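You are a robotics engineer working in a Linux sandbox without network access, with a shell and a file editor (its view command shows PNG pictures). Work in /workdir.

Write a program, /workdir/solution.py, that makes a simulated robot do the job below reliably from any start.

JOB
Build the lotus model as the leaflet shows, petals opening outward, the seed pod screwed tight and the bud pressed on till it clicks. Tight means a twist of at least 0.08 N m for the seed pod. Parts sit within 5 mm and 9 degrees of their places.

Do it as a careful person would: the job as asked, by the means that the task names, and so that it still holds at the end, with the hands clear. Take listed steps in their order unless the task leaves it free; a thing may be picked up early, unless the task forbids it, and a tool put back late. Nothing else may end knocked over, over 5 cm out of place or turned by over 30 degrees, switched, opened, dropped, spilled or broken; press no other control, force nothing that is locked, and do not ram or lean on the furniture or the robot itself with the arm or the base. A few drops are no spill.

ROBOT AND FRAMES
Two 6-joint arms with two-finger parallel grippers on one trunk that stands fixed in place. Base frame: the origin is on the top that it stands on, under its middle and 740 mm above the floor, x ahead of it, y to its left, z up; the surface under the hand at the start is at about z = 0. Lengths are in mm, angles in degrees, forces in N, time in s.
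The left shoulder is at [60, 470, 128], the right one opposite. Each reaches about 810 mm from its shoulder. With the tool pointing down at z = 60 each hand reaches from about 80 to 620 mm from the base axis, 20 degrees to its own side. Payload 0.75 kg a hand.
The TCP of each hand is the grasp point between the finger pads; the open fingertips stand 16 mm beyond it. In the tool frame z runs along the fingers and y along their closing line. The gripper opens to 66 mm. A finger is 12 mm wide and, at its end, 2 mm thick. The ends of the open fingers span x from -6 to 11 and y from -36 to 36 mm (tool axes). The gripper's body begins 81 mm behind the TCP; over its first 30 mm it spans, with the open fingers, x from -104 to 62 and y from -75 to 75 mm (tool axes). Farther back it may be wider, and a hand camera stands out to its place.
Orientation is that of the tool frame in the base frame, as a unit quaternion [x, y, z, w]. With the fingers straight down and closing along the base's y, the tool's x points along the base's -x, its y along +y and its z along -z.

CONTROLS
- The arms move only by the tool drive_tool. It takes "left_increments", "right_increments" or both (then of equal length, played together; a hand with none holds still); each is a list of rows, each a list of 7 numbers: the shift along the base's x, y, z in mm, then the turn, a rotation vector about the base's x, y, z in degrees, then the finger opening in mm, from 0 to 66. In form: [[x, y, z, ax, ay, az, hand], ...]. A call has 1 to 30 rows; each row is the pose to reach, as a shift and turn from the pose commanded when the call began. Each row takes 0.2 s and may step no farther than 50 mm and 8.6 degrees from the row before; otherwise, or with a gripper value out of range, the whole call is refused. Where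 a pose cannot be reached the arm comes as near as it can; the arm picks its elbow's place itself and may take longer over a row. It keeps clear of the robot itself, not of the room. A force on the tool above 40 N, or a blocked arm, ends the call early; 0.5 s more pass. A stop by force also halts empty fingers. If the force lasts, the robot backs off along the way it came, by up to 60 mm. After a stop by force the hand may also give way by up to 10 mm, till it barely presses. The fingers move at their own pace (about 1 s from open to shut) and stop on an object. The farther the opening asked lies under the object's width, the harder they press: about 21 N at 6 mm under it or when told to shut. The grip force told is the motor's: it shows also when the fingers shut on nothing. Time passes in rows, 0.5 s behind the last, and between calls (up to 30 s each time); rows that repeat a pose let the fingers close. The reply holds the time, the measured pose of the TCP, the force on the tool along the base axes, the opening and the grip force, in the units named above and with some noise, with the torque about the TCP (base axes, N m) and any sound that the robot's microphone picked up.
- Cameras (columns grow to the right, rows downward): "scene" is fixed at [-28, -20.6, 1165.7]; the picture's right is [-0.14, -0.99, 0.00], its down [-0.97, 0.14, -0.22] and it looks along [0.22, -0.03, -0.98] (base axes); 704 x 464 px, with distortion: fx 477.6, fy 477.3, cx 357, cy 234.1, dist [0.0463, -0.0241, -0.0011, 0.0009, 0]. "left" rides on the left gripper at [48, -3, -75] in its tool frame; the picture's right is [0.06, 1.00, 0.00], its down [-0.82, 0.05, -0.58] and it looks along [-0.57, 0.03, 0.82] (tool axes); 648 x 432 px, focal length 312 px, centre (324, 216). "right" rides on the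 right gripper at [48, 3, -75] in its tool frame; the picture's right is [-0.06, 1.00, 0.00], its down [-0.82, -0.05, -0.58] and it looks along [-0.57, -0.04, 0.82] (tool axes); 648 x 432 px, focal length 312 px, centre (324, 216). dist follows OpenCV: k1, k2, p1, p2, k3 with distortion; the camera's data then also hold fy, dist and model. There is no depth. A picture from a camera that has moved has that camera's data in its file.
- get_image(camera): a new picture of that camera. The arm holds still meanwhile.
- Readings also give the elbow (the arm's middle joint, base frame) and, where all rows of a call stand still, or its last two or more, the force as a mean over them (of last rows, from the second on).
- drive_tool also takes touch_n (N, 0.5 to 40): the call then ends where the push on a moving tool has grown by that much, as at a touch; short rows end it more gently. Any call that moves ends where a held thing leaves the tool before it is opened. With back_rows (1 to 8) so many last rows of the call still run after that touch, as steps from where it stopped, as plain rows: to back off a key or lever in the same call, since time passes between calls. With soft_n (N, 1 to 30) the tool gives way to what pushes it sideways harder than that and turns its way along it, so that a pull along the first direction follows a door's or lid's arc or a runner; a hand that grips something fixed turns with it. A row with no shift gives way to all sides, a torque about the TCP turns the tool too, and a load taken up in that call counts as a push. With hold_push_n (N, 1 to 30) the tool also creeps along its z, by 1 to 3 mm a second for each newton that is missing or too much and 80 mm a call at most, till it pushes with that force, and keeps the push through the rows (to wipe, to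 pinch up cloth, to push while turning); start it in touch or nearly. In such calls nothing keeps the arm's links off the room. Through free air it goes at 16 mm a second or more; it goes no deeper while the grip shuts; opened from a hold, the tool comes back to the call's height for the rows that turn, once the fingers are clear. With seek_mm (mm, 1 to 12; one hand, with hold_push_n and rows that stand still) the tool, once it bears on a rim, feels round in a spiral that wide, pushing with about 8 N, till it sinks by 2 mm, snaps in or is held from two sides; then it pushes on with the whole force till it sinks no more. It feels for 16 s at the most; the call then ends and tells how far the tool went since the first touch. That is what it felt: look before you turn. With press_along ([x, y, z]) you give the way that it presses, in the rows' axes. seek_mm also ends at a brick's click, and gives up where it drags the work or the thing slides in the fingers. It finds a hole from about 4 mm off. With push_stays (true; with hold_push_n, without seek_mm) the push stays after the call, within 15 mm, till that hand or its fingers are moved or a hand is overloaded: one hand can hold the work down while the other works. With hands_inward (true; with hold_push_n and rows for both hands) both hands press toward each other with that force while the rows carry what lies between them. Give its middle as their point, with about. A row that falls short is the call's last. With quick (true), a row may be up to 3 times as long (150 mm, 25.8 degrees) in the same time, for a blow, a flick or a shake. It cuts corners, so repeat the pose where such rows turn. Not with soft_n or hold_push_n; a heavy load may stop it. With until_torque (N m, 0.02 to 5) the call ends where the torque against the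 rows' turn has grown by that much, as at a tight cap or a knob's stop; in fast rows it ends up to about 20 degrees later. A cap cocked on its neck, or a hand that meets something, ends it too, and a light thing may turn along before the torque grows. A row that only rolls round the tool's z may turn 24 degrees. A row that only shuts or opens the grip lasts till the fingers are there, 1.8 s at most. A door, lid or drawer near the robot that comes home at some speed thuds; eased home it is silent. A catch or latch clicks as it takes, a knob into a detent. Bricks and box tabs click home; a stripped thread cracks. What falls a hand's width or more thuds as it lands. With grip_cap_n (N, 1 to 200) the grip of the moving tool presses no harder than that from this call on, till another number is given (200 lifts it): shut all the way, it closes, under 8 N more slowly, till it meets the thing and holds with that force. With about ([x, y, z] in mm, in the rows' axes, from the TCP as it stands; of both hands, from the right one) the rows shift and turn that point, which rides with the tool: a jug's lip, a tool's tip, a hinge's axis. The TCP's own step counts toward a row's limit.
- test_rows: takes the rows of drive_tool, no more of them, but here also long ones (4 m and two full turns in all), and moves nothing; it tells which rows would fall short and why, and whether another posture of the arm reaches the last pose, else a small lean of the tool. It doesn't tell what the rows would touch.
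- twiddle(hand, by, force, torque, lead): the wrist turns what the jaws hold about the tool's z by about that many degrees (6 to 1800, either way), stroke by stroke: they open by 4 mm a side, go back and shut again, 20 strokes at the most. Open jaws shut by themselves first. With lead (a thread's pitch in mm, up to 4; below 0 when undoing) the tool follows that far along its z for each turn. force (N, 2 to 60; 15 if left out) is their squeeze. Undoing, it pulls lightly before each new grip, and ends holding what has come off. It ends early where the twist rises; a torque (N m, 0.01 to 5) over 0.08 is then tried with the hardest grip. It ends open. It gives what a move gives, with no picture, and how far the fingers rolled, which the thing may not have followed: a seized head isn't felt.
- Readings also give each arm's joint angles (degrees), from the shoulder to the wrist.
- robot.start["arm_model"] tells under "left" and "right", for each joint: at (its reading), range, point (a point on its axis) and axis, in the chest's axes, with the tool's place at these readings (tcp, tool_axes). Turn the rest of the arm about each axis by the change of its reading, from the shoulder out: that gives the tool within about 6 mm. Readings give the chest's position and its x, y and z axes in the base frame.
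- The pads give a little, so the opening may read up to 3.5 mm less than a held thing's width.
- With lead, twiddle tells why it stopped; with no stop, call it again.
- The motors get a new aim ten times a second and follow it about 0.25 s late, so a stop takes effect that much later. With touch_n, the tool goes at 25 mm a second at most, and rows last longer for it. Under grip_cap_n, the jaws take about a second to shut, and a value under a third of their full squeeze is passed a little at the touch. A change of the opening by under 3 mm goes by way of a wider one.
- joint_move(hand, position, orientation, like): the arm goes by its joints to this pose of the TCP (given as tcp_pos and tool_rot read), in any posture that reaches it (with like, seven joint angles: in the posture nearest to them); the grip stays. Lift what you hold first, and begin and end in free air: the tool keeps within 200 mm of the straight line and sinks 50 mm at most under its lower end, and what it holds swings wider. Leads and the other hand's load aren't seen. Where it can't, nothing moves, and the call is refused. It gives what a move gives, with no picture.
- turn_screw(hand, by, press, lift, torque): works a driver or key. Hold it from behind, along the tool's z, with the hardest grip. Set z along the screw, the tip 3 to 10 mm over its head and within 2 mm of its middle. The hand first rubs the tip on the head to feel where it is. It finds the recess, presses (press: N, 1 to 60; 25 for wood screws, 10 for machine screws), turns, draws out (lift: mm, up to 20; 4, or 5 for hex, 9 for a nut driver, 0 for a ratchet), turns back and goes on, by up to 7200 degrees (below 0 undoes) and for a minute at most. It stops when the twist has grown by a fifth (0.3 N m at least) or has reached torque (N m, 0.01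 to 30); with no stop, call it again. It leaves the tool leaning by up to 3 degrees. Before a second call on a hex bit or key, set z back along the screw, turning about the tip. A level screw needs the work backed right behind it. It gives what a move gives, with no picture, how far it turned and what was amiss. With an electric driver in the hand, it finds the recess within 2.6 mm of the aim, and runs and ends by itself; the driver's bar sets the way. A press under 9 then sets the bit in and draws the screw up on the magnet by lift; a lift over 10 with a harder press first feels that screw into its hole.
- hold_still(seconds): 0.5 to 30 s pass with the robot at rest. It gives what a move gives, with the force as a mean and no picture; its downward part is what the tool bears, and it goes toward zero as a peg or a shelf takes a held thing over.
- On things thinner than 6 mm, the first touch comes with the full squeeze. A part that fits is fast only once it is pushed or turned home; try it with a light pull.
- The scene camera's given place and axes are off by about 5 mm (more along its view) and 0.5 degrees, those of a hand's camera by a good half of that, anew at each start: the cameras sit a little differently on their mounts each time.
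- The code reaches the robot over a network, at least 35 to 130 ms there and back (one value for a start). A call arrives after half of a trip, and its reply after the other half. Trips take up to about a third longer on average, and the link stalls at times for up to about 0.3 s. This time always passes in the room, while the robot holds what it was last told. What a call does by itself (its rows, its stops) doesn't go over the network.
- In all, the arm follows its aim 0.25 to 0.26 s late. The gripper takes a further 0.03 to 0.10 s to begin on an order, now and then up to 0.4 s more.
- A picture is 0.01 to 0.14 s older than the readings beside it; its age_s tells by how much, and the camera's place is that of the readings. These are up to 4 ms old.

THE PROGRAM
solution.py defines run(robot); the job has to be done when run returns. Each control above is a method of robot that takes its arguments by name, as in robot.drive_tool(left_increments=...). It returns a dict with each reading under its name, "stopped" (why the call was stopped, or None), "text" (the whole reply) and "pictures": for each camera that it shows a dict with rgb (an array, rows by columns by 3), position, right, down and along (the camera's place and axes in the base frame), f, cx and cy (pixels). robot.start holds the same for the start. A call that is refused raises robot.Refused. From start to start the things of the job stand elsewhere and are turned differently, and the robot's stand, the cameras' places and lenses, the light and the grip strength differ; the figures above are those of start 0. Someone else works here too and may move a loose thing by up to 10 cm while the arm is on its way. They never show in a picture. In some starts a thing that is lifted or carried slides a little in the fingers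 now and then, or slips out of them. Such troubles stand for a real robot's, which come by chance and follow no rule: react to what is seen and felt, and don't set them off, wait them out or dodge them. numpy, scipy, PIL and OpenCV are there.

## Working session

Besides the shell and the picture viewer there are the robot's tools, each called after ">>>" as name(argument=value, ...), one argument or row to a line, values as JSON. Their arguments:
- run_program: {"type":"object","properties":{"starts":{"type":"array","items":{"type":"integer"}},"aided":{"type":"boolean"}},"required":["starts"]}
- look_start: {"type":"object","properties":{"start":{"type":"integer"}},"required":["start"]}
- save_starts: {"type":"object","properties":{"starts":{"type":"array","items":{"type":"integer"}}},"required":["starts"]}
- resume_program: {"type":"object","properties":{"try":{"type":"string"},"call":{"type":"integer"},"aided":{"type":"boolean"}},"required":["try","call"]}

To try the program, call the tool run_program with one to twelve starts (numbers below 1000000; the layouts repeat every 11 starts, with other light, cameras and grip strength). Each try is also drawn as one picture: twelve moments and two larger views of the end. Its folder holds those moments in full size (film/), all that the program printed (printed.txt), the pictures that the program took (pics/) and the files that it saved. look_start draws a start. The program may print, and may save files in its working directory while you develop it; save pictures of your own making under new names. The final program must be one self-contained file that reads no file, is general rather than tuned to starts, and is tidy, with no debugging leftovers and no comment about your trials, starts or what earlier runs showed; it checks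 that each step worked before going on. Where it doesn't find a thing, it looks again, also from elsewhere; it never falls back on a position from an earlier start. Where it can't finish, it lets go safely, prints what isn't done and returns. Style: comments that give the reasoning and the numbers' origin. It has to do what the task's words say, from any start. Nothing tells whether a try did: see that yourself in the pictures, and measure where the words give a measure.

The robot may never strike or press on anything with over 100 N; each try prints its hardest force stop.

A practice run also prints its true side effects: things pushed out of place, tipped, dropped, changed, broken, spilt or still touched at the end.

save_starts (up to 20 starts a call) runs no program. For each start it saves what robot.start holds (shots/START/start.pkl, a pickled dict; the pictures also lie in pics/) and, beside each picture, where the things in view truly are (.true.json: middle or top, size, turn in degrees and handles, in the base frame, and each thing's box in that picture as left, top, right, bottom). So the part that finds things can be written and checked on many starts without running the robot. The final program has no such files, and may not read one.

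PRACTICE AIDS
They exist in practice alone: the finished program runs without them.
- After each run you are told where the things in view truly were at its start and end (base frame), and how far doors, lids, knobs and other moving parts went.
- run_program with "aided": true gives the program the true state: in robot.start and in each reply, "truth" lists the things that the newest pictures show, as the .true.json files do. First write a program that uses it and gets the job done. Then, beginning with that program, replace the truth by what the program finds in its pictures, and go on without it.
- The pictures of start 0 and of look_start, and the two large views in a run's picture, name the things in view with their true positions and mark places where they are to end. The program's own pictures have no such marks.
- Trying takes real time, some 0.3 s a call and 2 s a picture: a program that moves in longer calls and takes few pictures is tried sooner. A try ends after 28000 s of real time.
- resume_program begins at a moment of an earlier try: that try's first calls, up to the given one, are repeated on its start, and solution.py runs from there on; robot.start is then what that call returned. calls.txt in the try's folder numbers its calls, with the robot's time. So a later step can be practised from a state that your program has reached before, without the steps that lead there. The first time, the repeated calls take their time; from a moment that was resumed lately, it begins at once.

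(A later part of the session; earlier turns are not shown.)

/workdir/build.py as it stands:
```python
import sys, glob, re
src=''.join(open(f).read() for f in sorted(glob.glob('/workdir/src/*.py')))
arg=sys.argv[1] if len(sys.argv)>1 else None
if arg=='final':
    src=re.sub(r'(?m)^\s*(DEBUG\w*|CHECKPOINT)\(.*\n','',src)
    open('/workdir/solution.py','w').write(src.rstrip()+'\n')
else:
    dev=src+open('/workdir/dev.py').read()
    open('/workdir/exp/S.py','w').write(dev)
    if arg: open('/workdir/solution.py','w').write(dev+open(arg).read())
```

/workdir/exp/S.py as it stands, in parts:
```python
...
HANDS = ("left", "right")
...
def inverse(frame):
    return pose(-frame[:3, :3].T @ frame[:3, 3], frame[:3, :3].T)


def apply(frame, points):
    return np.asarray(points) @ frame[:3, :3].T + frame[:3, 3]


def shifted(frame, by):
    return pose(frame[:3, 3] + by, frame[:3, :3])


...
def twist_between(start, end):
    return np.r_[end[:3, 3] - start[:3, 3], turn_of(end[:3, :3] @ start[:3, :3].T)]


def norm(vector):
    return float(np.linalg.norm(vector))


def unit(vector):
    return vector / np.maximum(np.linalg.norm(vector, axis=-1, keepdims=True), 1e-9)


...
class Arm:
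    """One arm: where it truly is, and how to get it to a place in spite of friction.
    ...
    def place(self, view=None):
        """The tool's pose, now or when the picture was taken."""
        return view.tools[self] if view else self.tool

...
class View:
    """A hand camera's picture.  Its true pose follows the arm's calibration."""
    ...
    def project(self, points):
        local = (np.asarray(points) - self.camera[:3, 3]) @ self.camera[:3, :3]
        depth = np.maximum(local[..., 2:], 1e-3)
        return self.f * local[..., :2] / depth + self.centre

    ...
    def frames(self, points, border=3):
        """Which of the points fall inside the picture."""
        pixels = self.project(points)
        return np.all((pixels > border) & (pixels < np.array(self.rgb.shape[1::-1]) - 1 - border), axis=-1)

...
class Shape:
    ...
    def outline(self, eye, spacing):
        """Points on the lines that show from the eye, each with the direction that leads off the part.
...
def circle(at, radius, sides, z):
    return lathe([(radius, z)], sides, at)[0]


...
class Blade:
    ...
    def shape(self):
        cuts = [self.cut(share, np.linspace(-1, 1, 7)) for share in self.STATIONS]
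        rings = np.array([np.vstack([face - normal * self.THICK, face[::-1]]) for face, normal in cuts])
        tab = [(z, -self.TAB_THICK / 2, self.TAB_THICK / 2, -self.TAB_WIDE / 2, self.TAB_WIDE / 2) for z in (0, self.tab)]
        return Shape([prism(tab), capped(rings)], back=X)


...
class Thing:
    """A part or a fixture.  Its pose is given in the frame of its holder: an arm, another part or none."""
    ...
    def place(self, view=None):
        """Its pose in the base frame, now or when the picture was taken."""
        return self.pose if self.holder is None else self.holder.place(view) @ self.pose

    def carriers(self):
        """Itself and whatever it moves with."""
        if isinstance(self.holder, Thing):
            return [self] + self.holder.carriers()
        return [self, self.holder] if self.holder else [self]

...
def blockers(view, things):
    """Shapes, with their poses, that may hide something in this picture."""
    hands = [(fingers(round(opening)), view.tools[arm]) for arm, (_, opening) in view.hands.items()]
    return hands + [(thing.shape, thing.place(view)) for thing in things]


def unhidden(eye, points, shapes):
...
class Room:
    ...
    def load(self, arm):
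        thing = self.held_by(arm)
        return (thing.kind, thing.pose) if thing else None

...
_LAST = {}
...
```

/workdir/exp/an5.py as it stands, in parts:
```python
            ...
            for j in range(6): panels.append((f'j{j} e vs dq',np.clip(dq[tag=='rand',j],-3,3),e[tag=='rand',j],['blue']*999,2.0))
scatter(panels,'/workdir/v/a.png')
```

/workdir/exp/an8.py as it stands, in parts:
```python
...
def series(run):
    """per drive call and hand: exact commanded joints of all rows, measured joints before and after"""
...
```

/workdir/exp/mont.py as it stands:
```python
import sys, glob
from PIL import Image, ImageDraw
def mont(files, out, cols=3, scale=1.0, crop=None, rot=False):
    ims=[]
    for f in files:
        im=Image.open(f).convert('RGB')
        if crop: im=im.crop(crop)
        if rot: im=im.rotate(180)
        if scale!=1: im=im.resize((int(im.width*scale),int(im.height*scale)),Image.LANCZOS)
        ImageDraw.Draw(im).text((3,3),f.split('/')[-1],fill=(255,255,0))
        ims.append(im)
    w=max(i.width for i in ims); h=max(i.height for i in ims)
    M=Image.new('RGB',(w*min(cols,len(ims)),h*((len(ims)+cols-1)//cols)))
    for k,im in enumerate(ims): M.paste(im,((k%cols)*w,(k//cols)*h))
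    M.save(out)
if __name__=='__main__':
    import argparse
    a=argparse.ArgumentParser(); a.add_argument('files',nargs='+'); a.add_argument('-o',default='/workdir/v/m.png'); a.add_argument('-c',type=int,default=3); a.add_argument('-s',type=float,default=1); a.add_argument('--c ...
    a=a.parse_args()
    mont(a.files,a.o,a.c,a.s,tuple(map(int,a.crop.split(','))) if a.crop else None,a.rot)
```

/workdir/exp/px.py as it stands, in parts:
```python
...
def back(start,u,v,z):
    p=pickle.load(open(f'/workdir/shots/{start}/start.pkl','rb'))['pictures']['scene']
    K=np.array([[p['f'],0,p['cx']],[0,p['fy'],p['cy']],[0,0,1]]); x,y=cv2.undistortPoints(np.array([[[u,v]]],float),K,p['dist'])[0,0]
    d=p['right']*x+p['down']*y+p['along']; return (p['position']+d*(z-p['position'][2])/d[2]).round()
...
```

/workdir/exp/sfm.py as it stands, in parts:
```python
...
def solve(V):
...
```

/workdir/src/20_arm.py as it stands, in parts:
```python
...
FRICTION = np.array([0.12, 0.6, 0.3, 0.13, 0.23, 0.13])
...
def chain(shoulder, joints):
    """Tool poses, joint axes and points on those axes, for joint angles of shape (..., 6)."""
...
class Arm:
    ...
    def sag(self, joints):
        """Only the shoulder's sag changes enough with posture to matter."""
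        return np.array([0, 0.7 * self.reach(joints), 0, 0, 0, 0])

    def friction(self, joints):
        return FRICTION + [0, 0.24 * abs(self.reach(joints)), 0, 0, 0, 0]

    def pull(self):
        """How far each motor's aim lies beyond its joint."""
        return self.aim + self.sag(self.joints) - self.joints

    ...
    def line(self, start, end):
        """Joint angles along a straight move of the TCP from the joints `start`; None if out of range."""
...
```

View /workdir/v/a.jpg

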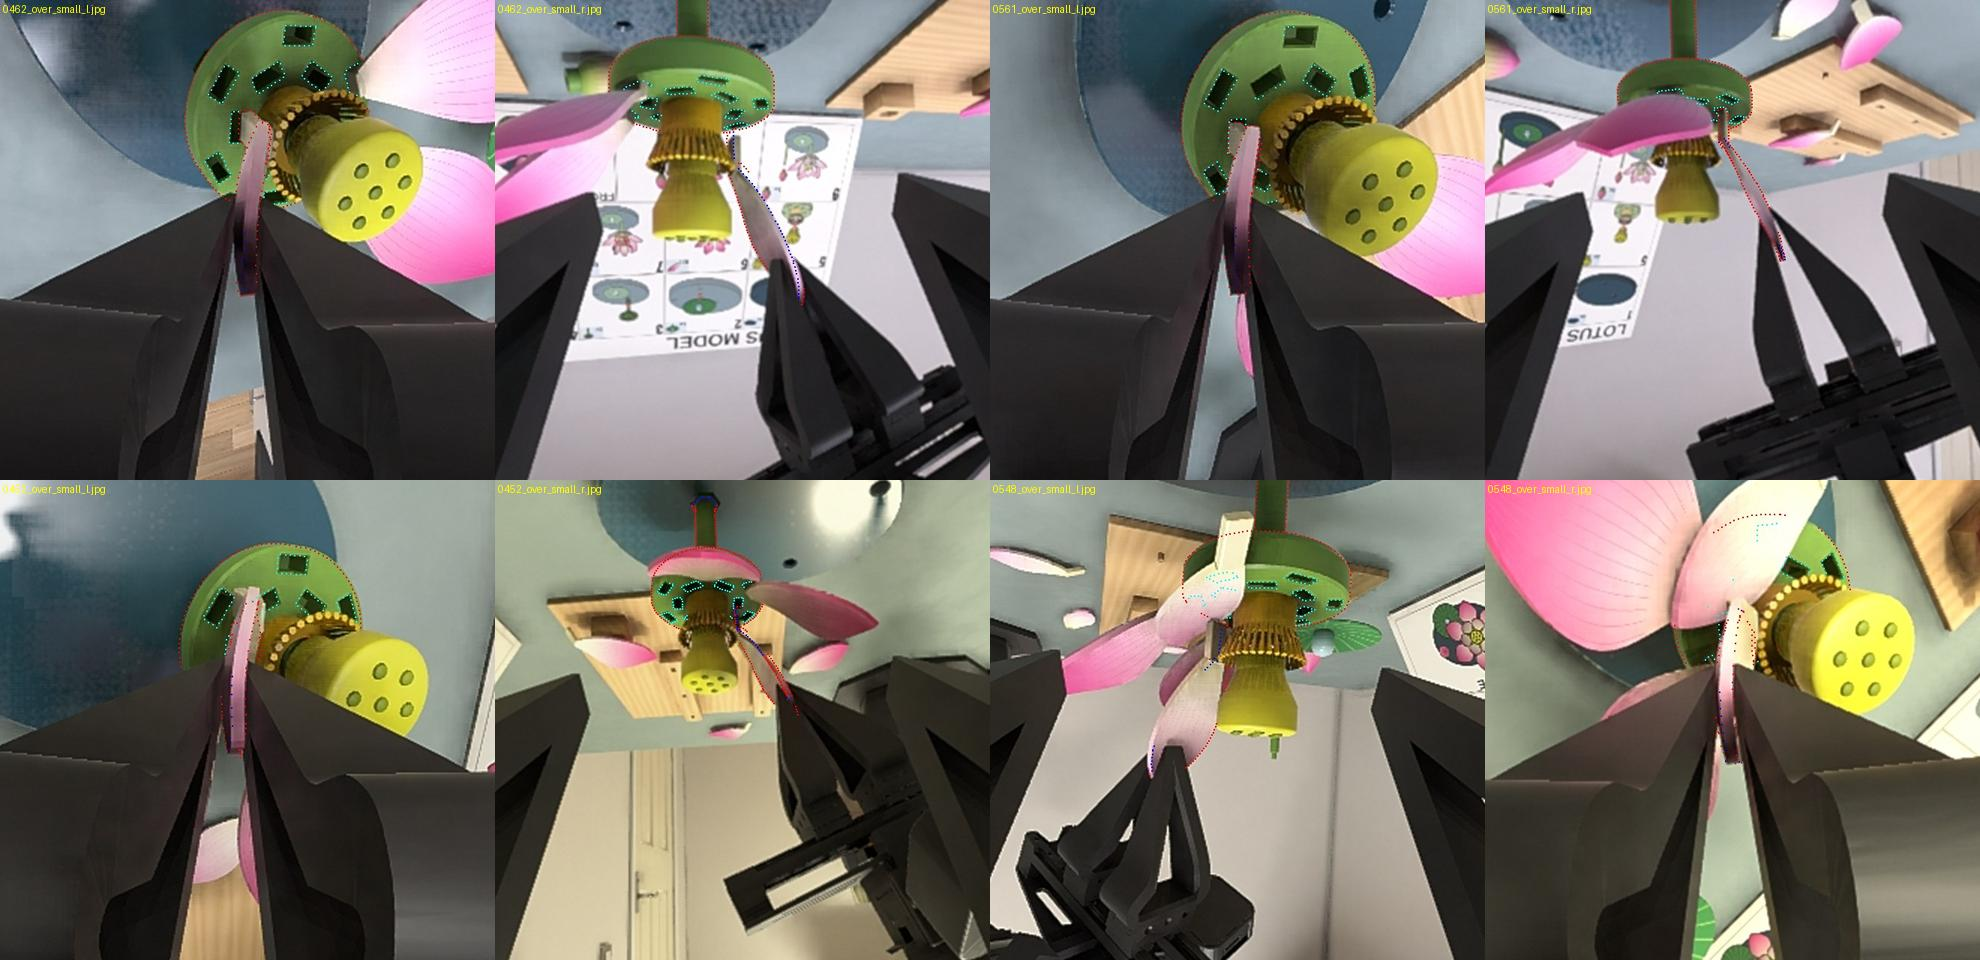

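```bash
cd /workdir; ls runs/013_start25/dv | grep small | head -20 | tr '\n' ' '; python3 exp/mont.py runs/013_start25/dv/0555* runs/013_start25/dv/0546* runs/013_start22/dv/04[2-5]*small* -o v/a.jpg -c 4 -s 0.7 --crop 300,40,1000,640; ls runs/013_start22/dv/04[2-5]*small*
```

```text
0462_sight_small_r.jpg 0468_sight_small_r.jpg 0470_sight_small_r.jpg 0473_sight_small_l.jpg 0481_sight_small_l.jpg 0481_sight_small_r.jpg 0485_sight_small_l.jpg 0487_first_small_l.jpg 0487_first_small_r.jpg 0492_over_small_l.jpg 0492_over_small_r.jpg 0497_after_small_l.jpg 0497_after_small_r.jpg 0500_out_small_l.jpg 0500_out_small_r.jpg 0505_after_small_l.jpg 0505_after_small_r.jpg 0508_out_small_l.jpg 0508_out_small_r.jpg 0513_after_small_l.jpg runs/013_start22/dv/0425_sight_small_r.jpg
runs/013_start22/dv/0435_sight_small_r.jpg
runs/013_start22/dv/0438_sight_small_r.jpg
runs/013_start22/dv/0441_sight_small_l.jpg
runs/013_start22/dv/0451_sight_small_l.jpg
runs/013_start22/dv/0451_sight_small_r.jpg
runs/013_start22/dv/0454_sight_small_l.jpg
runs/013_start22/dv/0457_first_small_l.jpg
runs/013_start22/dv/0457_first_small_r.jpg
```

View /workdir/v/a.jpg

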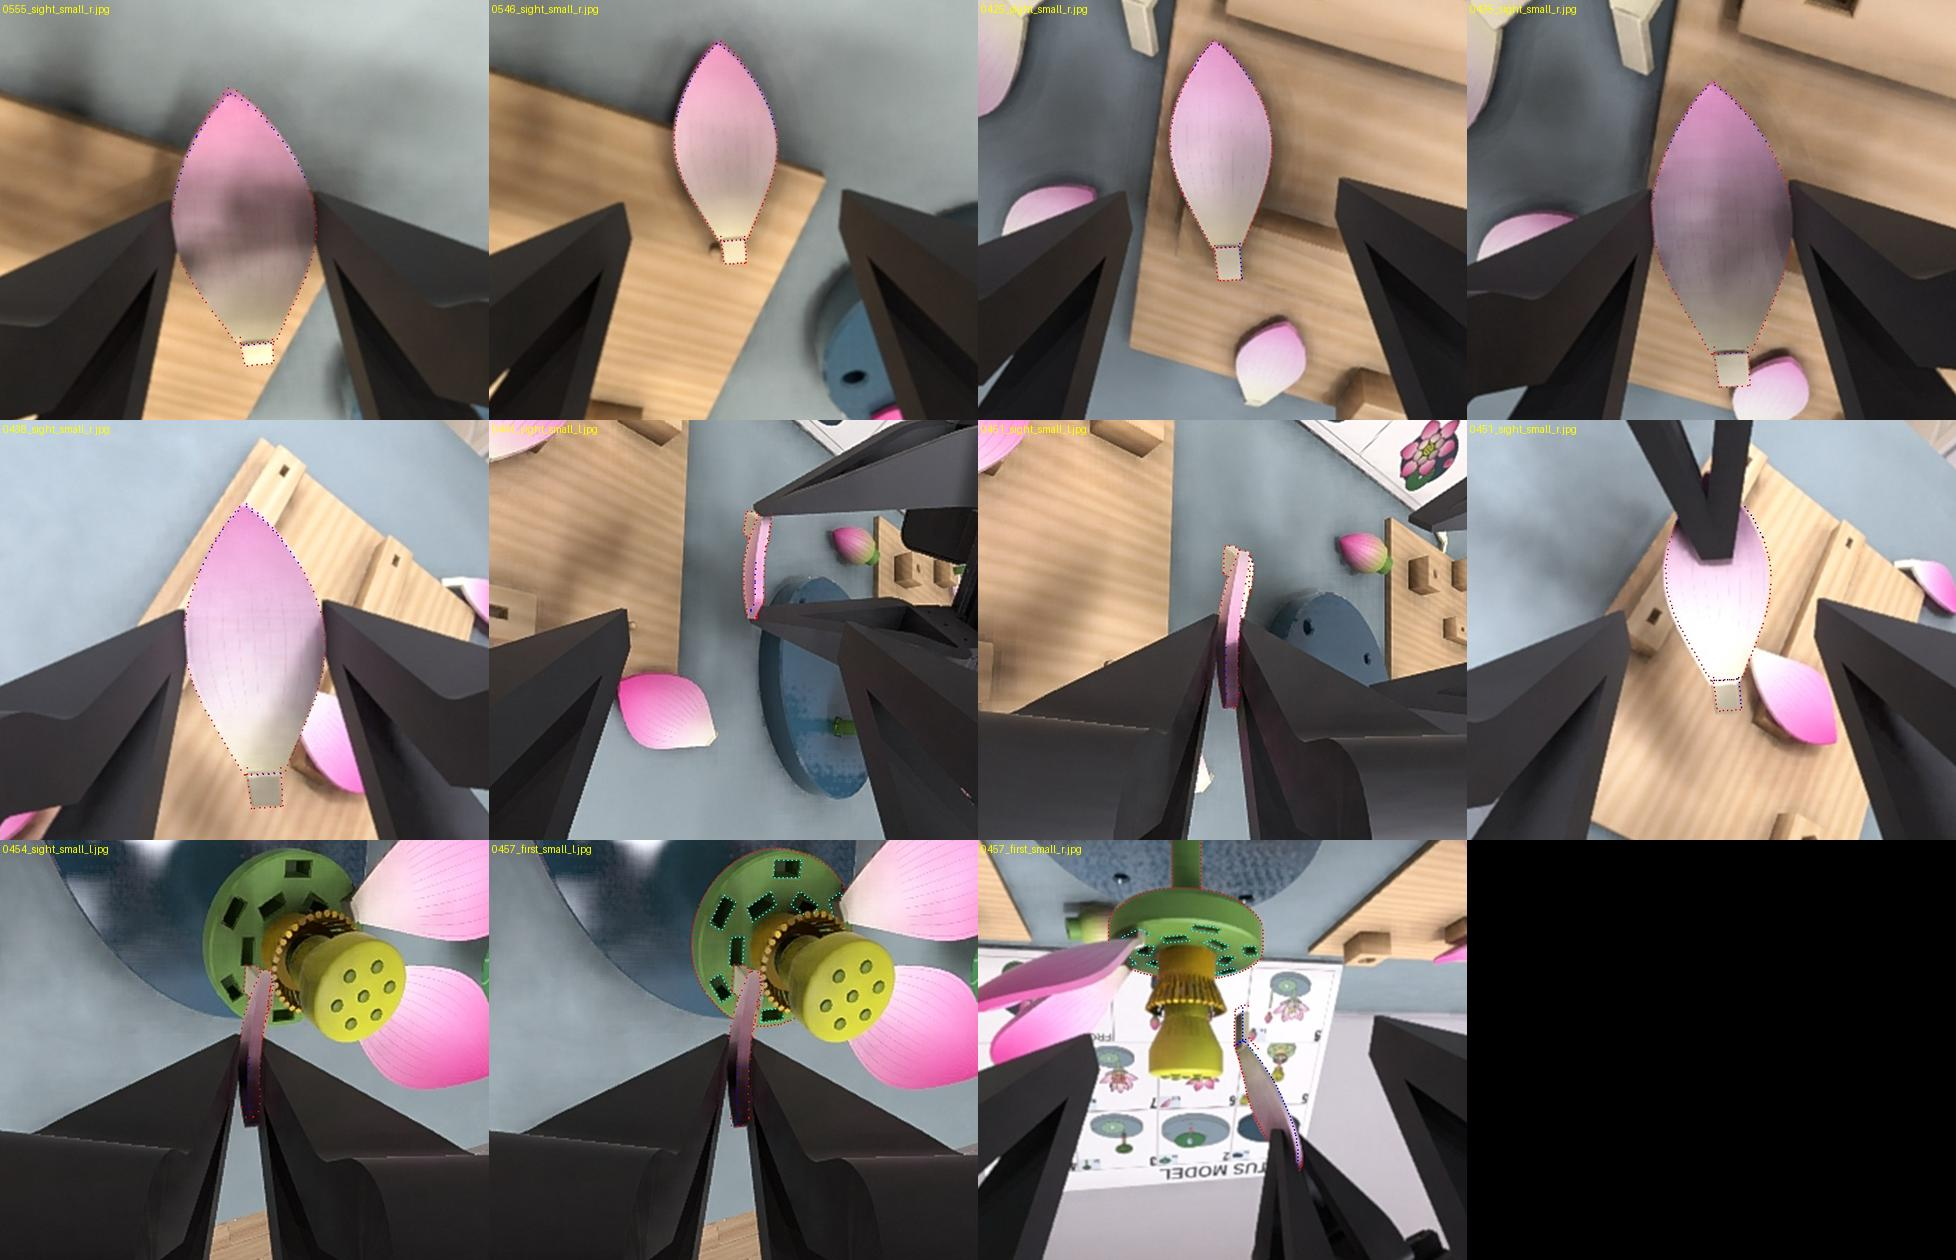

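```bash
cd /workdir; export OMP_NUM_THREADS=1 OPENBLAS_NUM_THREADS=1; cp solution.py exp/sol013.py; cat > exp/col.py <<'E'
import runpy,sys,os,pickle,copy
run=sys.argv[2]
os.makedirs('/tmp/rp'+run,exist_ok=True); os.chdir('/tmp/rp'+run)
g=runpy.run_path(sys.argv[1]); G=g['run'].__globals__
class R(G['Replay']):
    def __getattr__(s,n):
        f=super().__getattr__(n)
        return lambda **k: dict(f(**k),text='')
real=G['fit']; out=[]; import cv2
def fit(spreads,views,others,rounds=G['FINE'],riders=(),loose=()):
    pre={t:t.pose for t in spreads}
    real(spreads,views,others,rounds,riders,loose)
    if G['_REC'].n>64 and len(views)<=2:
        things=list(dict.fromkeys([*others,*spreads])); ix={t:i for i,t in enumerate(things)}
        ho=lambda t: None if t.holder is None else t.holder.name if isinstance(t.holder,G['Arm']) else ix.get(t.holder)
        out.append(dict(n=G['_REC'].n,things=[(t.kind,t.pose,ho(t)) for t in things],fitted=[(ix[t],pre[t],list(spreads[t]),t.support) for t in spreads],riders=[ix[r] for r in riders],
          views=[dict(arm=v.arm.name,png=cv2.imencode('.png',v.rgb,[cv2.IMWRITE_PNG_COMPRESSION,1])[1],camera=v.camera,f=v.f,centre=v.centre,white=v.arm.white,tools={a.name:T for a,T in v.tools.items()},open={a.name:o for a,(j,o) in v.hands.items()},joints={a.name:j for a,(j,o) in v.hands.items()}) for v in views]))
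G['fit']=fit; G['DEBUG_VIEW']=lambda *a,**k:0; G['CHECKPOINT']=lambda *a:0
G['run'](R(run))
pickle.dump(out,open('/workdir/runs/%s/fits.pkl'%run,'wb')); print(len(out))
os.remove('rec.pkl')
E
(python3 exp/col.py /workdir/exp/sol013.py 013_start22 | tail -3 & python3 exp/col.py /workdir/exp/sol013.py 013_start27 | tail -3; wait; python3 exp/col.py /workdir/exp/sol013.py 013_start25 | tail -3) | cut -c1-200; df -h /workdir | tail -1; du -sh runs
```

```text
 770  1761   left 0.04 0.03 hand=[0. 0. 0.] seen=[0.1 0.2 0.2] tilt=[ 0.  0. -0.] held=[-0.1  0.3  0.2 -0.4  0.1 -0.2] car=[ 0.1 -0.2  0.  -0. ]
 773  1771 END [] cpu=94.88 mb=246
195
 742  1617   left 0.13 0.79 hand=[0. 0. 0.] seen=[ 4.9  2.1 -0.1] tilt=[ 1. -6. -0.] held=[ 1.9  1.6 -0.2  1.1 -5.6 -0. ] car=[-1.3  3.8 -0.1  0. ]
 744  1625 END [] cpu=96.78 mb=238
198
 647  1304 TROUBLE the small petal is not where it was where=sight:1723 < pick:1765 < mount:1984 < build:2011
 660  1332 END ['small', 'stalk', 'bud'] cpu=86.97 mb=276
182
/dev/vda        252G  6.4G   75G   8% /
4.1G	runs
```

```bash
cd /workdir; export OMP_NUM_THREADS=1 OPENBLAS_NUM_THREADS=1; python3 build.py; cat > exp/h0.py <<'E'
"""recorded fits (exp/col.py) as live objects"""
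import sys; sys.path.insert(0,'/workdir/exp')
from S import *
import S,pickle,copy
class Case:
    def __init__(s,d,run):
        s.n,s.run=d['n'],run; s.arms={}
        for h in HANDS:
            a=s.arms[h]=Arm.__new__(Arm); a.name=h; a.T=d['views'][-1]['tools'][h]; a.place=(lambda a: lambda view=None: view.tools[a] if view else a.T)(a)
        s.views=[]
        for v in d['views']:
            w=View.__new__(View); w.arm=s.arms[v['arm']]; w.arm.white=v['white']; w.rgb=cv2.imdecode(v['png'],1); w.camera=v['camera']; w.eye=w.camera[:3,3]; w.f=v['f']; w.centre=v['centre']; w.white=None
            w.tools={s.arms[h]:T for h,T in v['tools'].items()}; w.tool=w.tools[w.arm]; w.hands={s.arms[h]:(v['joints'][h],o) for h,o in v['open'].items()}; s.views.append(w)
        s.things=[Thing(k,p) for k,p,h in d['things']]
        for t,(k,p,h) in zip(s.things,d['things']): t.holder=s.arms[h] if isinstance(h,str) else None if h is None else s.things[h]
        s.fitted=[s.things[i] for i,*_ in d['fitted']]; s.thing=s.fitted[0]; s.pre=[f[1] for f in d['fitted']]; s.spreads={s.things[f[0]]:f[2] for f in d['fitted']}
        for t,f in zip(s.fitted,d['fitted']): t.support=f[3]
        s.riders=[s.things[i] for i in d['riders']]
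        s.loose=[v for v in s.views if isinstance(s.thing.holder,Arm) and v.arm is not s.thing.holder and len(s.views)>1]
def cases(run,want=lambda d:True):
    out={}
    for d in pickle.load(open('/workdir/runs/%s/fits.pkl'%run,'rb')):
        if want(d): out.setdefault((d['n'],d['fitted'][0][0]),[]).append(d)
    return [Case(max(ds,key=lambda d:d['fitted'][0][3]),run) for ds in out.values()]
kind_of=lambda d:d['things'][d['fitted'][0][0]][0]
def zoom(view,things,others,shift=(0,0,0),size=480,span=None,label='',centre=None):
    T=shifted(things[0].place(view),shift); px=view.project(apply(T,things[0].shape.probes)); c=(px.min(0)+px.max(0))/2; half=span or (px.max(0)-px.min(0)).max()/2*1.2+6
    if centre is not None: c=view.project(apply(T,centre))
    k=size/2/half; im=cv2.warpAffine(view.rgb,np.array([[k,0,size/2-k*c[0]],[0,k,size/2-k*c[1]]]),(size,size),flags=cv2.INTER_CUBIC)
    for th in things:
        T=shifted(th.place(view),np.array(shift)*(view.arm not in th.carriers())); p,a,kk=th.shape.outline(apply(inverse(T),view.eye),10/k*norm(T[:3,3]-view.eye)/view.f); P=apply(T,p)
        ok=view.frames(P); ok[ok]=unhidden(view.eye,(P+2*unit(view.eye-P))[ok],blockers(view,[o for o in others if o is not th]))
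        for q,j in zip((view.project(P[ok])-c)*k+size/2,kk[ok]): cv2.circle(im,(int(q[0]+.5),int(q[1]+.5)),1,[(255,0,0),(0,0,255),(0,255,255)][j],-1)
    cv2.putText(im,label,(3,14),0,.5,(255,255,0),1); return im
def sheet(ims,cols,out='/workdir/v/a.jpg'):
    ims=ims+[ims[0]*0]*(-len(ims)%cols); cv2.imwrite(out,np.vstack([np.hstack(ims[i:i+cols]) for i in range(0,len(ims),cols)])[...,::-1],[cv2.IMWRITE_JPEG_QUALITY,90])
E
cat > exp/h1.py <<'E'
from h0 import *
ims=[]
for run,ns in (('013_start22',(451,462,561)),('013_start27',(452,548)),('013_start25',(481,492,497))):
    for c in cases(run,lambda d:d['n'] in ns)[:3]:
        fit(c.spreads,c.views,c.things,(1,.6),c.riders,c.loose)
        for v,sh in zip(c.views,S._LAST['shifts']):
            ims.append(zoom(v,c.fitted,c.things,sh*(v.arm is not c.thing.holder),size=400,label='%s %d %s'%(run[-2:],c.n,v.arm.name)))
sheet(ims,4)
E
cd exp; python3 h1.py
```

```text
(no output)
```

View /workdir/v/a.jpg

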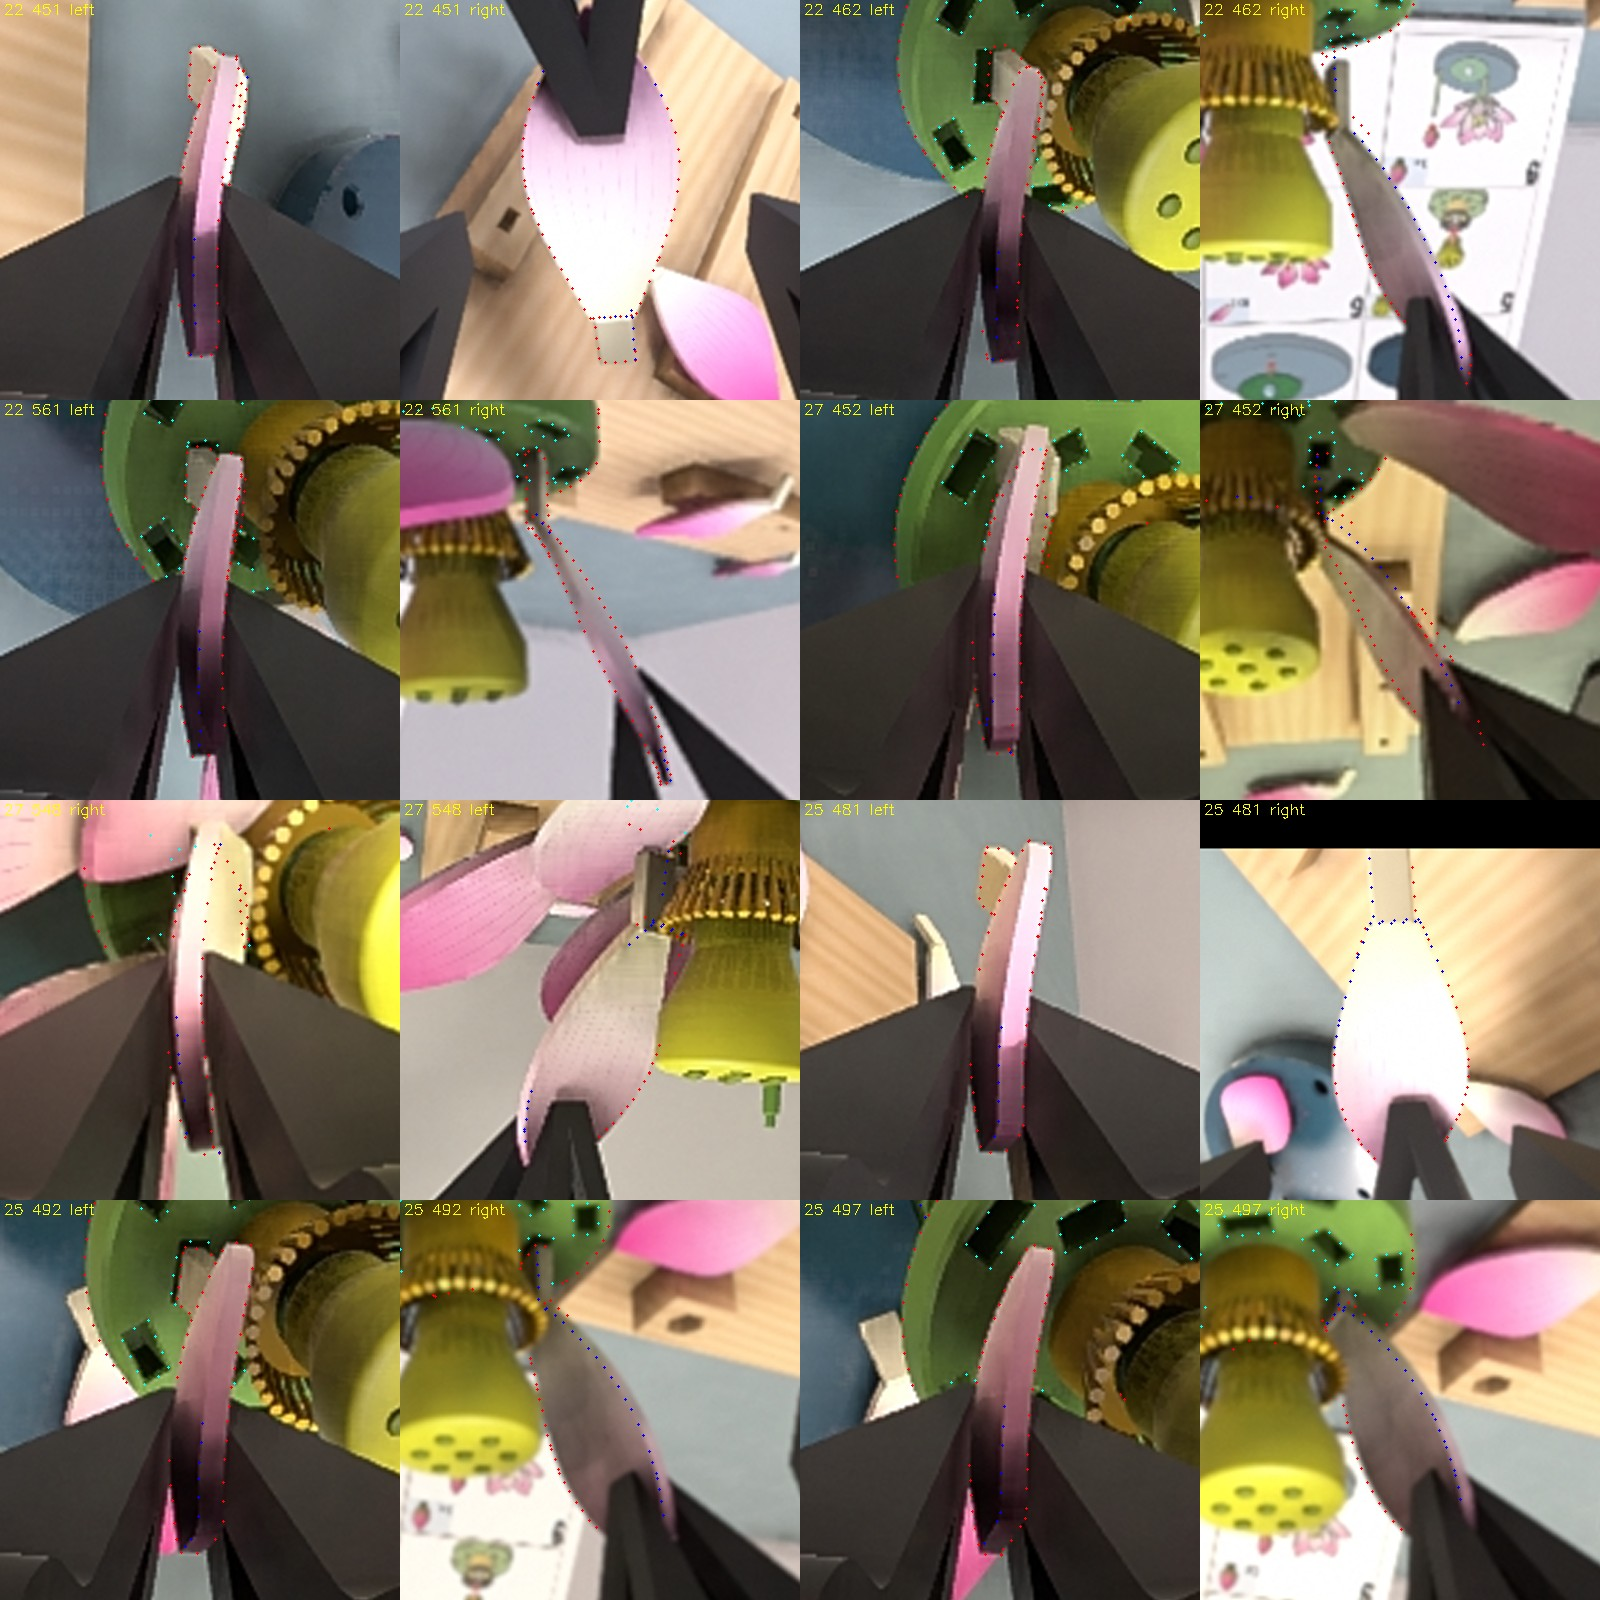

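```bash
cd /workdir; cat exp/an8.py | head -40; ls runs | tr '\n' ' '
```

```text
from g0 import *
class L: pass
def series(run):
    """per drive call and hand: exact commanded joints of all rows, measured joints before and after"""
    st,g=records(run); link=L(); link.robot=L(); link.robot.start=st; arms=[Arm(link,h) for h in HANDS]; out=[]
    cmd={a:chain(a.shoulder,a.joints)[0] for a in arms}; ep={a:0 for a in arms}
    for n,(name,kw,r) in enumerate(g,1):
        if 'left_tcp_pos' not in r: continue
        for a in arms:
            j0=a.joints.copy(); a.read(r); rows=kw.get(a.name+'_increments')
            if rows:
                Ts=np.array([cmd[a]]+[nudged(cmd[a],np.array(x[:6])) for x in rows]); cmd[a]=Ts[-1]
                out.append(dict(n=n,hand=a.name,aims=unchain(a.shoulder,Ts),j0=j0,j1=a.joints.copy(),F=a.force,M=np.array(r[a.name+"_wrist_torque"]),sh=a.shoulder,t=r['time'],gap=rows[-1][6],ep=ep[a],stop=r['stopped']))
            if (r['stopped'] and (rows or kw.get('hand')==a.name)) or kw.get('hand')==a.name: cmd[a]=chain(a.shoulder,a.joints)[0]; ep[a]+=1
    return out
if __name__=='__main__':
    S_=series(sys.argv[1]); lo,hi=int(sys.argv[2]),int(sys.argv[3])
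    f=lambda v:' '.join('%5.2f'%x for x in v)
    for s in S_:
        if lo<=s['n']<=hi: print('%3d %s %2d'%(s['n'],s['hand'][0],len(s['aims'])-1),'dA',f(s['aims'][-1]-s['aims'][0]),'| dJ',f(s['j1']-s['j0']),'| lag',f(s['aims'][-1]-s['j1']))
002_start5 003_start0 004_start2 004_start6 004_start9 005_start2 005_start6 006_start0 006_start6 006_start9 007_start0 007_start2 007_start6 008_start0 008_start2 008_start6 009_start11 009_start12 009_start13 009_start14 009_start15 009_start16 009_start17 009_start18 009_start19 009_start20 009_start21 010_start22 010_start27 011_start22 011_start24 011_start27 012_start22 012_start24 013_start22 013_start25 013_start27 
```

```bash
cd /workdir/exp; export OMP_NUM_THREADS=1 OPENBLAS_NUM_THREADS=1; cat > an13.py <<'E'
from an8 import *
import pickle,os
def torque(sh,q):
    T,ax,pt=chain(sh,q); com=apply(T,[-15,0,-115.])
    masses=[(0.5*(pt[1]+pt[2]),1.3,1),(0.5*(pt[2]+pt[4]),1.2,2),(com,1.0,5)]
    return np.array([sum(m*(np.cross(p-pt[j],-Z)@ax[j]) for p,m,upto in masses if j<=upto) for j in range(6)])/100
def data(run):
    f='/tmp/ser_%s.pkl'%run
    if not os.path.exists(f): pickle.dump(series(run),open(f,'wb'))
    return pickle.load(open(f,'rb'))
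def lastdir(s,j):
    a=s['aims'][:,j]; back=a[-1]-a[::-1]; k=np.flatnonzero(abs(back)>2.2*FRICTION[j]+.5*(j==1)+.25)
    if len(k) and (np.sign(back[:k[0]])*np.sign(back[k[0]])>=-0).all(): return np.sign(back[k[0]])
    d=s['j1'][j]-s['j0'][j]
    return np.sign(d) if abs(d)>.15 and len(k)==0 else 0
if __name__=='__main__':
  for j in range(6):
    for run in ('011_start22','011_start24','011_start27'):
      for h in HANDS:
        D=[s for s in data(run) if s['hand']==h and np.isfinite(s['aims']).all() and not s['stop']]
        D=[s for s in D if lastdir(s,j) and abs(s['j1'][j]-s['j0'][j])>.15]; eps=sorted({s['ep'] for s in D})
        g=np.array([torque(s['sh'],s['j1'])[j] for s in D]); d=np.array([lastdir(s,j) for s in D]); y=np.array([s['aims'][-1,j]-s['j1'][j] for s in D])
        A=np.c_[g,d,d*abs(g),[[s['ep']==e for e in eps] for s in D]]; w=np.ones(len(y))
        for _ in range(8):
            c=np.linalg.solve((A.T*w)@A+1e-4*np.eye(A.shape[1]),(A.T*w)@y); r=y-A@c; w=1/(1+(r/.25)**2)
        mad=lambda x:1.48*np.median(abs(x-np.median(x)))
        print('j%d %s %s n=%d eps=%d g %.1f..%.1f  sag/g %.3f band %.2f +%.3f|g|  res %.3f  diff1 %.3f diff8 %.3f'%(j,run[-2:],h[0],len(y),len(eps),g.min(),g.max(),*c[:3],mad(r),mad(np.diff(r))/1.414,mad(r[8:]-r[:-8])/1.414))
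E
python3 an13.py
```

```text
j0 22 l n=53 eps=1 g 0.0..0.0  sag/g 0.000 band 0.16 +0.000|g|  res 0.374  diff1 0.226 diff8 0.334
j0 22 r n=85 eps=2 g 0.0..0.0  sag/g 0.000 band 0.11 +0.000|g|  res 0.464  diff1 0.244 diff8 0.429
j0 24 l n=69 eps=2 g 0.0..0.0  sag/g 0.000 band 0.02 +0.000|g|  res 0.437  diff1 0.237 diff8 0.406
j0 24 r n=68 eps=1 g 0.0..0.0  sag/g 0.000 band 0.08 +0.000|g|  res 0.214  diff1 0.138 diff8 0.290
j0 27 l n=132 eps=2 g 0.0..0.0  sag/g 0.000 band 0.05 +0.000|g|  res 0.478  diff1 0.252 diff8 0.457
j0 27 r n=128 eps=1 g 0.0..0.0  sag/g 0.000 band 0.15 +0.000|g|  res 0.372  diff1 0.223 diff8 0.331
j1 22 l n=61 eps=1 g 1.0..12.1  sag/g -0.060 band 0.45 +0.062|g|  res 0.333  diff1 0.255 diff8 0.374
j1 22 r n=102 eps=2 g 0.3..11.8  sag/g -0.101 band 0.85 +0.026|g|  res 0.394  diff1 0.259 diff8 0.472
j1 24 l n=85 eps=2 g 1.2..11.9  sag/g -0.210 band 1.28 +-0.032|g|  res 0.735  diff1 0.424 diff8 0.727
j1 24 r n=86 eps=1 g 2.7..12.0  sag/g -0.096 band 0.50 +0.050|g|  res 0.300  diff1 0.211 diff8 0.319
j1 27 l n=169 eps=2 g 2.7..12.6  sag/g -0.161 band 0.75 +0.040|g|  res 0.617  diff1 0.375 diff8 0.823
j1 27 r n=160 eps=1 g 1.9..12.2  sag/g -0.063 band 0.55 +0.058|g|  res 0.418  diff1 0.251 diff8 0.458
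j2 22 l n=80 eps=1 g 3.4..5.2  sag/g -0.365 band 2.48 +-0.484|g|  res 0.920  diff1 0.347 diff8 0.541
j2 22 r n=134 eps=2 g 3.7..5.4  sag/g -0.226 band -0.07 +0.124|g|  res 0.649  diff1 0.373 diff8 0.575
j2 24 l n=114 eps=2 g 3.2..5.2  sag/g -0.102 band -1.40 +0.354|g|  res 1.148  diff1 0.504 diff8 1.059
j2 24 r n=110 eps=1 g 3.3..5.4  sag/g -0.152 band 0.84 +-0.085|g|  res 0.520  diff1 0.263 diff8 0.414
j2 27 l n=218 eps=2 g 3.7..5.5  sag/g 0.058 band -1.76 +0.428|g|  res 0.908  diff1 0.423 diff8 1.002
j2 27 r n=186 eps=1 g 2.0..5.2  sag/g -0.894 band -0.59 +0.170|g|  res 0.695  diff1 0.292 diff8 0.697
j3 22 l n=71 eps=1 g -0.5..0.7  sag/g 1.389 band 0.01 +0.279|g|  res 0.412  diff1 0.293 diff8 0.452
j3 22 r n=132 eps=2 g -0.6..0.5  sag/g -2.049 band 0.06 +0.785|g|  res 0.829  diff1 0.389 diff8 0.732
j3 24 l n=102 eps=2 g -0.5..0.7  sag/g 2.780 band -0.03 +1.249|g|  res 0.476  diff1 0.327 diff8 0.476
j3 24 r n=105 eps=1 g -0.6..0.6  sag/g 0.333 band -0.09 +0.616|g|  res 0.617  diff1 0.316 diff8 0.605
j3 27 l n=206 eps=2 g -0.5..0.5  sag/g 0.847 band 0.64 +-1.975|g|  res 0.997  diff1 0.615 diff8 1.026
j3 27 r n=227 eps=1 g -0.6..0.5  sag/g -1.076 band 0.10 +0.334|g|  res 0.787  diff1 0.330 diff8 0.880
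j4 22 l n=85 eps=1 g -0.6..0.5  sag/g 2.194 band 0.02 +0.505|g|  res 0.395  diff1 0.276 diff8 0.401
j4 22 r n=172 eps=2 g -0.3..0.6  sag/g 2.792 band 0.36 +0.516|g|  res 0.522  diff1 0.371 diff8 0.629
j4 24 l n=129 eps=2 g -0.3..0.4  sag/g 6.086 band 0.02 +1.885|g|  res 0.895  diff1 0.534 diff8 0.721
j4 24 r n=122 eps=1 g -0.2..0.6  sag/g 1.450 band 0.04 +1.097|g|  res 0.548  diff1 0.282 diff8 0.501
j4 27 l n=236 eps=2 g -0.2..0.7  sag/g 1.360 band -0.17 +0.800|g|  res 1.079  diff1 0.485 diff8 0.952
j4 27 r n=216 eps=1 g -0.8..0.4  sag/g 2.516 band 0.11 +0.374|g|  res 0.649  diff1 0.300 diff8 0.495
j5 22 l n=89 eps=1 g -0.1..0.1  sag/g -5.831 band 0.18 +2.024|g|  res 0.293  diff1 0.272 diff8 0.391
j5 22 r n=171 eps=2 g -0.1..0.1  sag/g -12.756 band 0.11 +1.906|g|  res 0.711  diff1 0.392 diff8 0.581
j5 24 l n=122 eps=2 g -0.0..0.1  sag/g -17.311 band 0.21 +-10.048|g|  res 0.432  diff1 0.334 diff8 0.480
j5 24 r n=118 eps=1 g -0.1..0.1  sag/g -2.658 band 0.05 +0.385|g|  res 0.374  diff1 0.223 diff8 0.378
j5 27 l n=225 eps=2 g -0.1..0.1  sag/g -26.403 band 0.16 +-3.222|g|  res 0.503  diff1 0.422 diff8 0.586
j5 27 r n=228 eps=1 g -0.1..0.1  sag/g -12.395 band -0.08 +1.528|g|  res 0.798  diff1 0.290 diff8 0.618
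```

```bash
cd /workdir/exp; export OMP_NUM_THREADS=1 OPENBLAS_NUM_THREADS=1; cat > an14.py <<'E'
from an13 import *
A=Arm.__new__(Arm); rowsI=[]
for run,h in (('011_start27','left'),('011_start22','right')):
    D=[s for s in data(run) if s['hand']==h and np.isfinite(s['aims']).all()]; pull=np.zeros(6); R=[];big=[]
    for s in D:
        b=A.friction(s['j1']); off=None
        for j in range(6):
            d=lastdir(s,j)
            pull[j]=d*b[j] if d else np.clip(pull[j]+(s['aims'][-1,j]-s['aims'][0,j])-(s['j1'][j]-s['j0'][j]),-b[j],b[j])
        est=chain(s['sh'],s['j1']+pull-A.sag(s['j1']))[0]; R.append(twist_between(chain(s['sh'],s['aims'][-1])[0],est)); big.append(abs(s['j1']-s['j0']).max())
    R=np.array(R); ims=[]
    for k in range(6):
        im=np.full((170,900,3),255,np.uint8); sc=5 if k<3 else 20
        for y in (-10,0,10) if k<3 else (-2,0,2): cv2.line(im,(0,85-y*sc),(900,85-y*sc),(210,210,210))
        for i,(r,b,s) in enumerate(zip(R[:,k],big,D)): cv2.circle(im,(int(i*890/len(D))+5,int(85-r*sc)),2,(255,0,0) if b>8 else (0,0,255) if s['ep']==0 else (0,140,0),-1)
        cv2.putText(im,'%s %s %s'%(run,h,'x y z rx ry rz'.split()[k]),(3,12),0,.45,(0,0,0)); ims.append(im)
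    rowsI.append(np.vstack(ims))
cv2.imwrite('/workdir/v/a.png',np.hstack(rowsI)[...,::-1])
E
python3 an14.py
```

```text
(no output)
```

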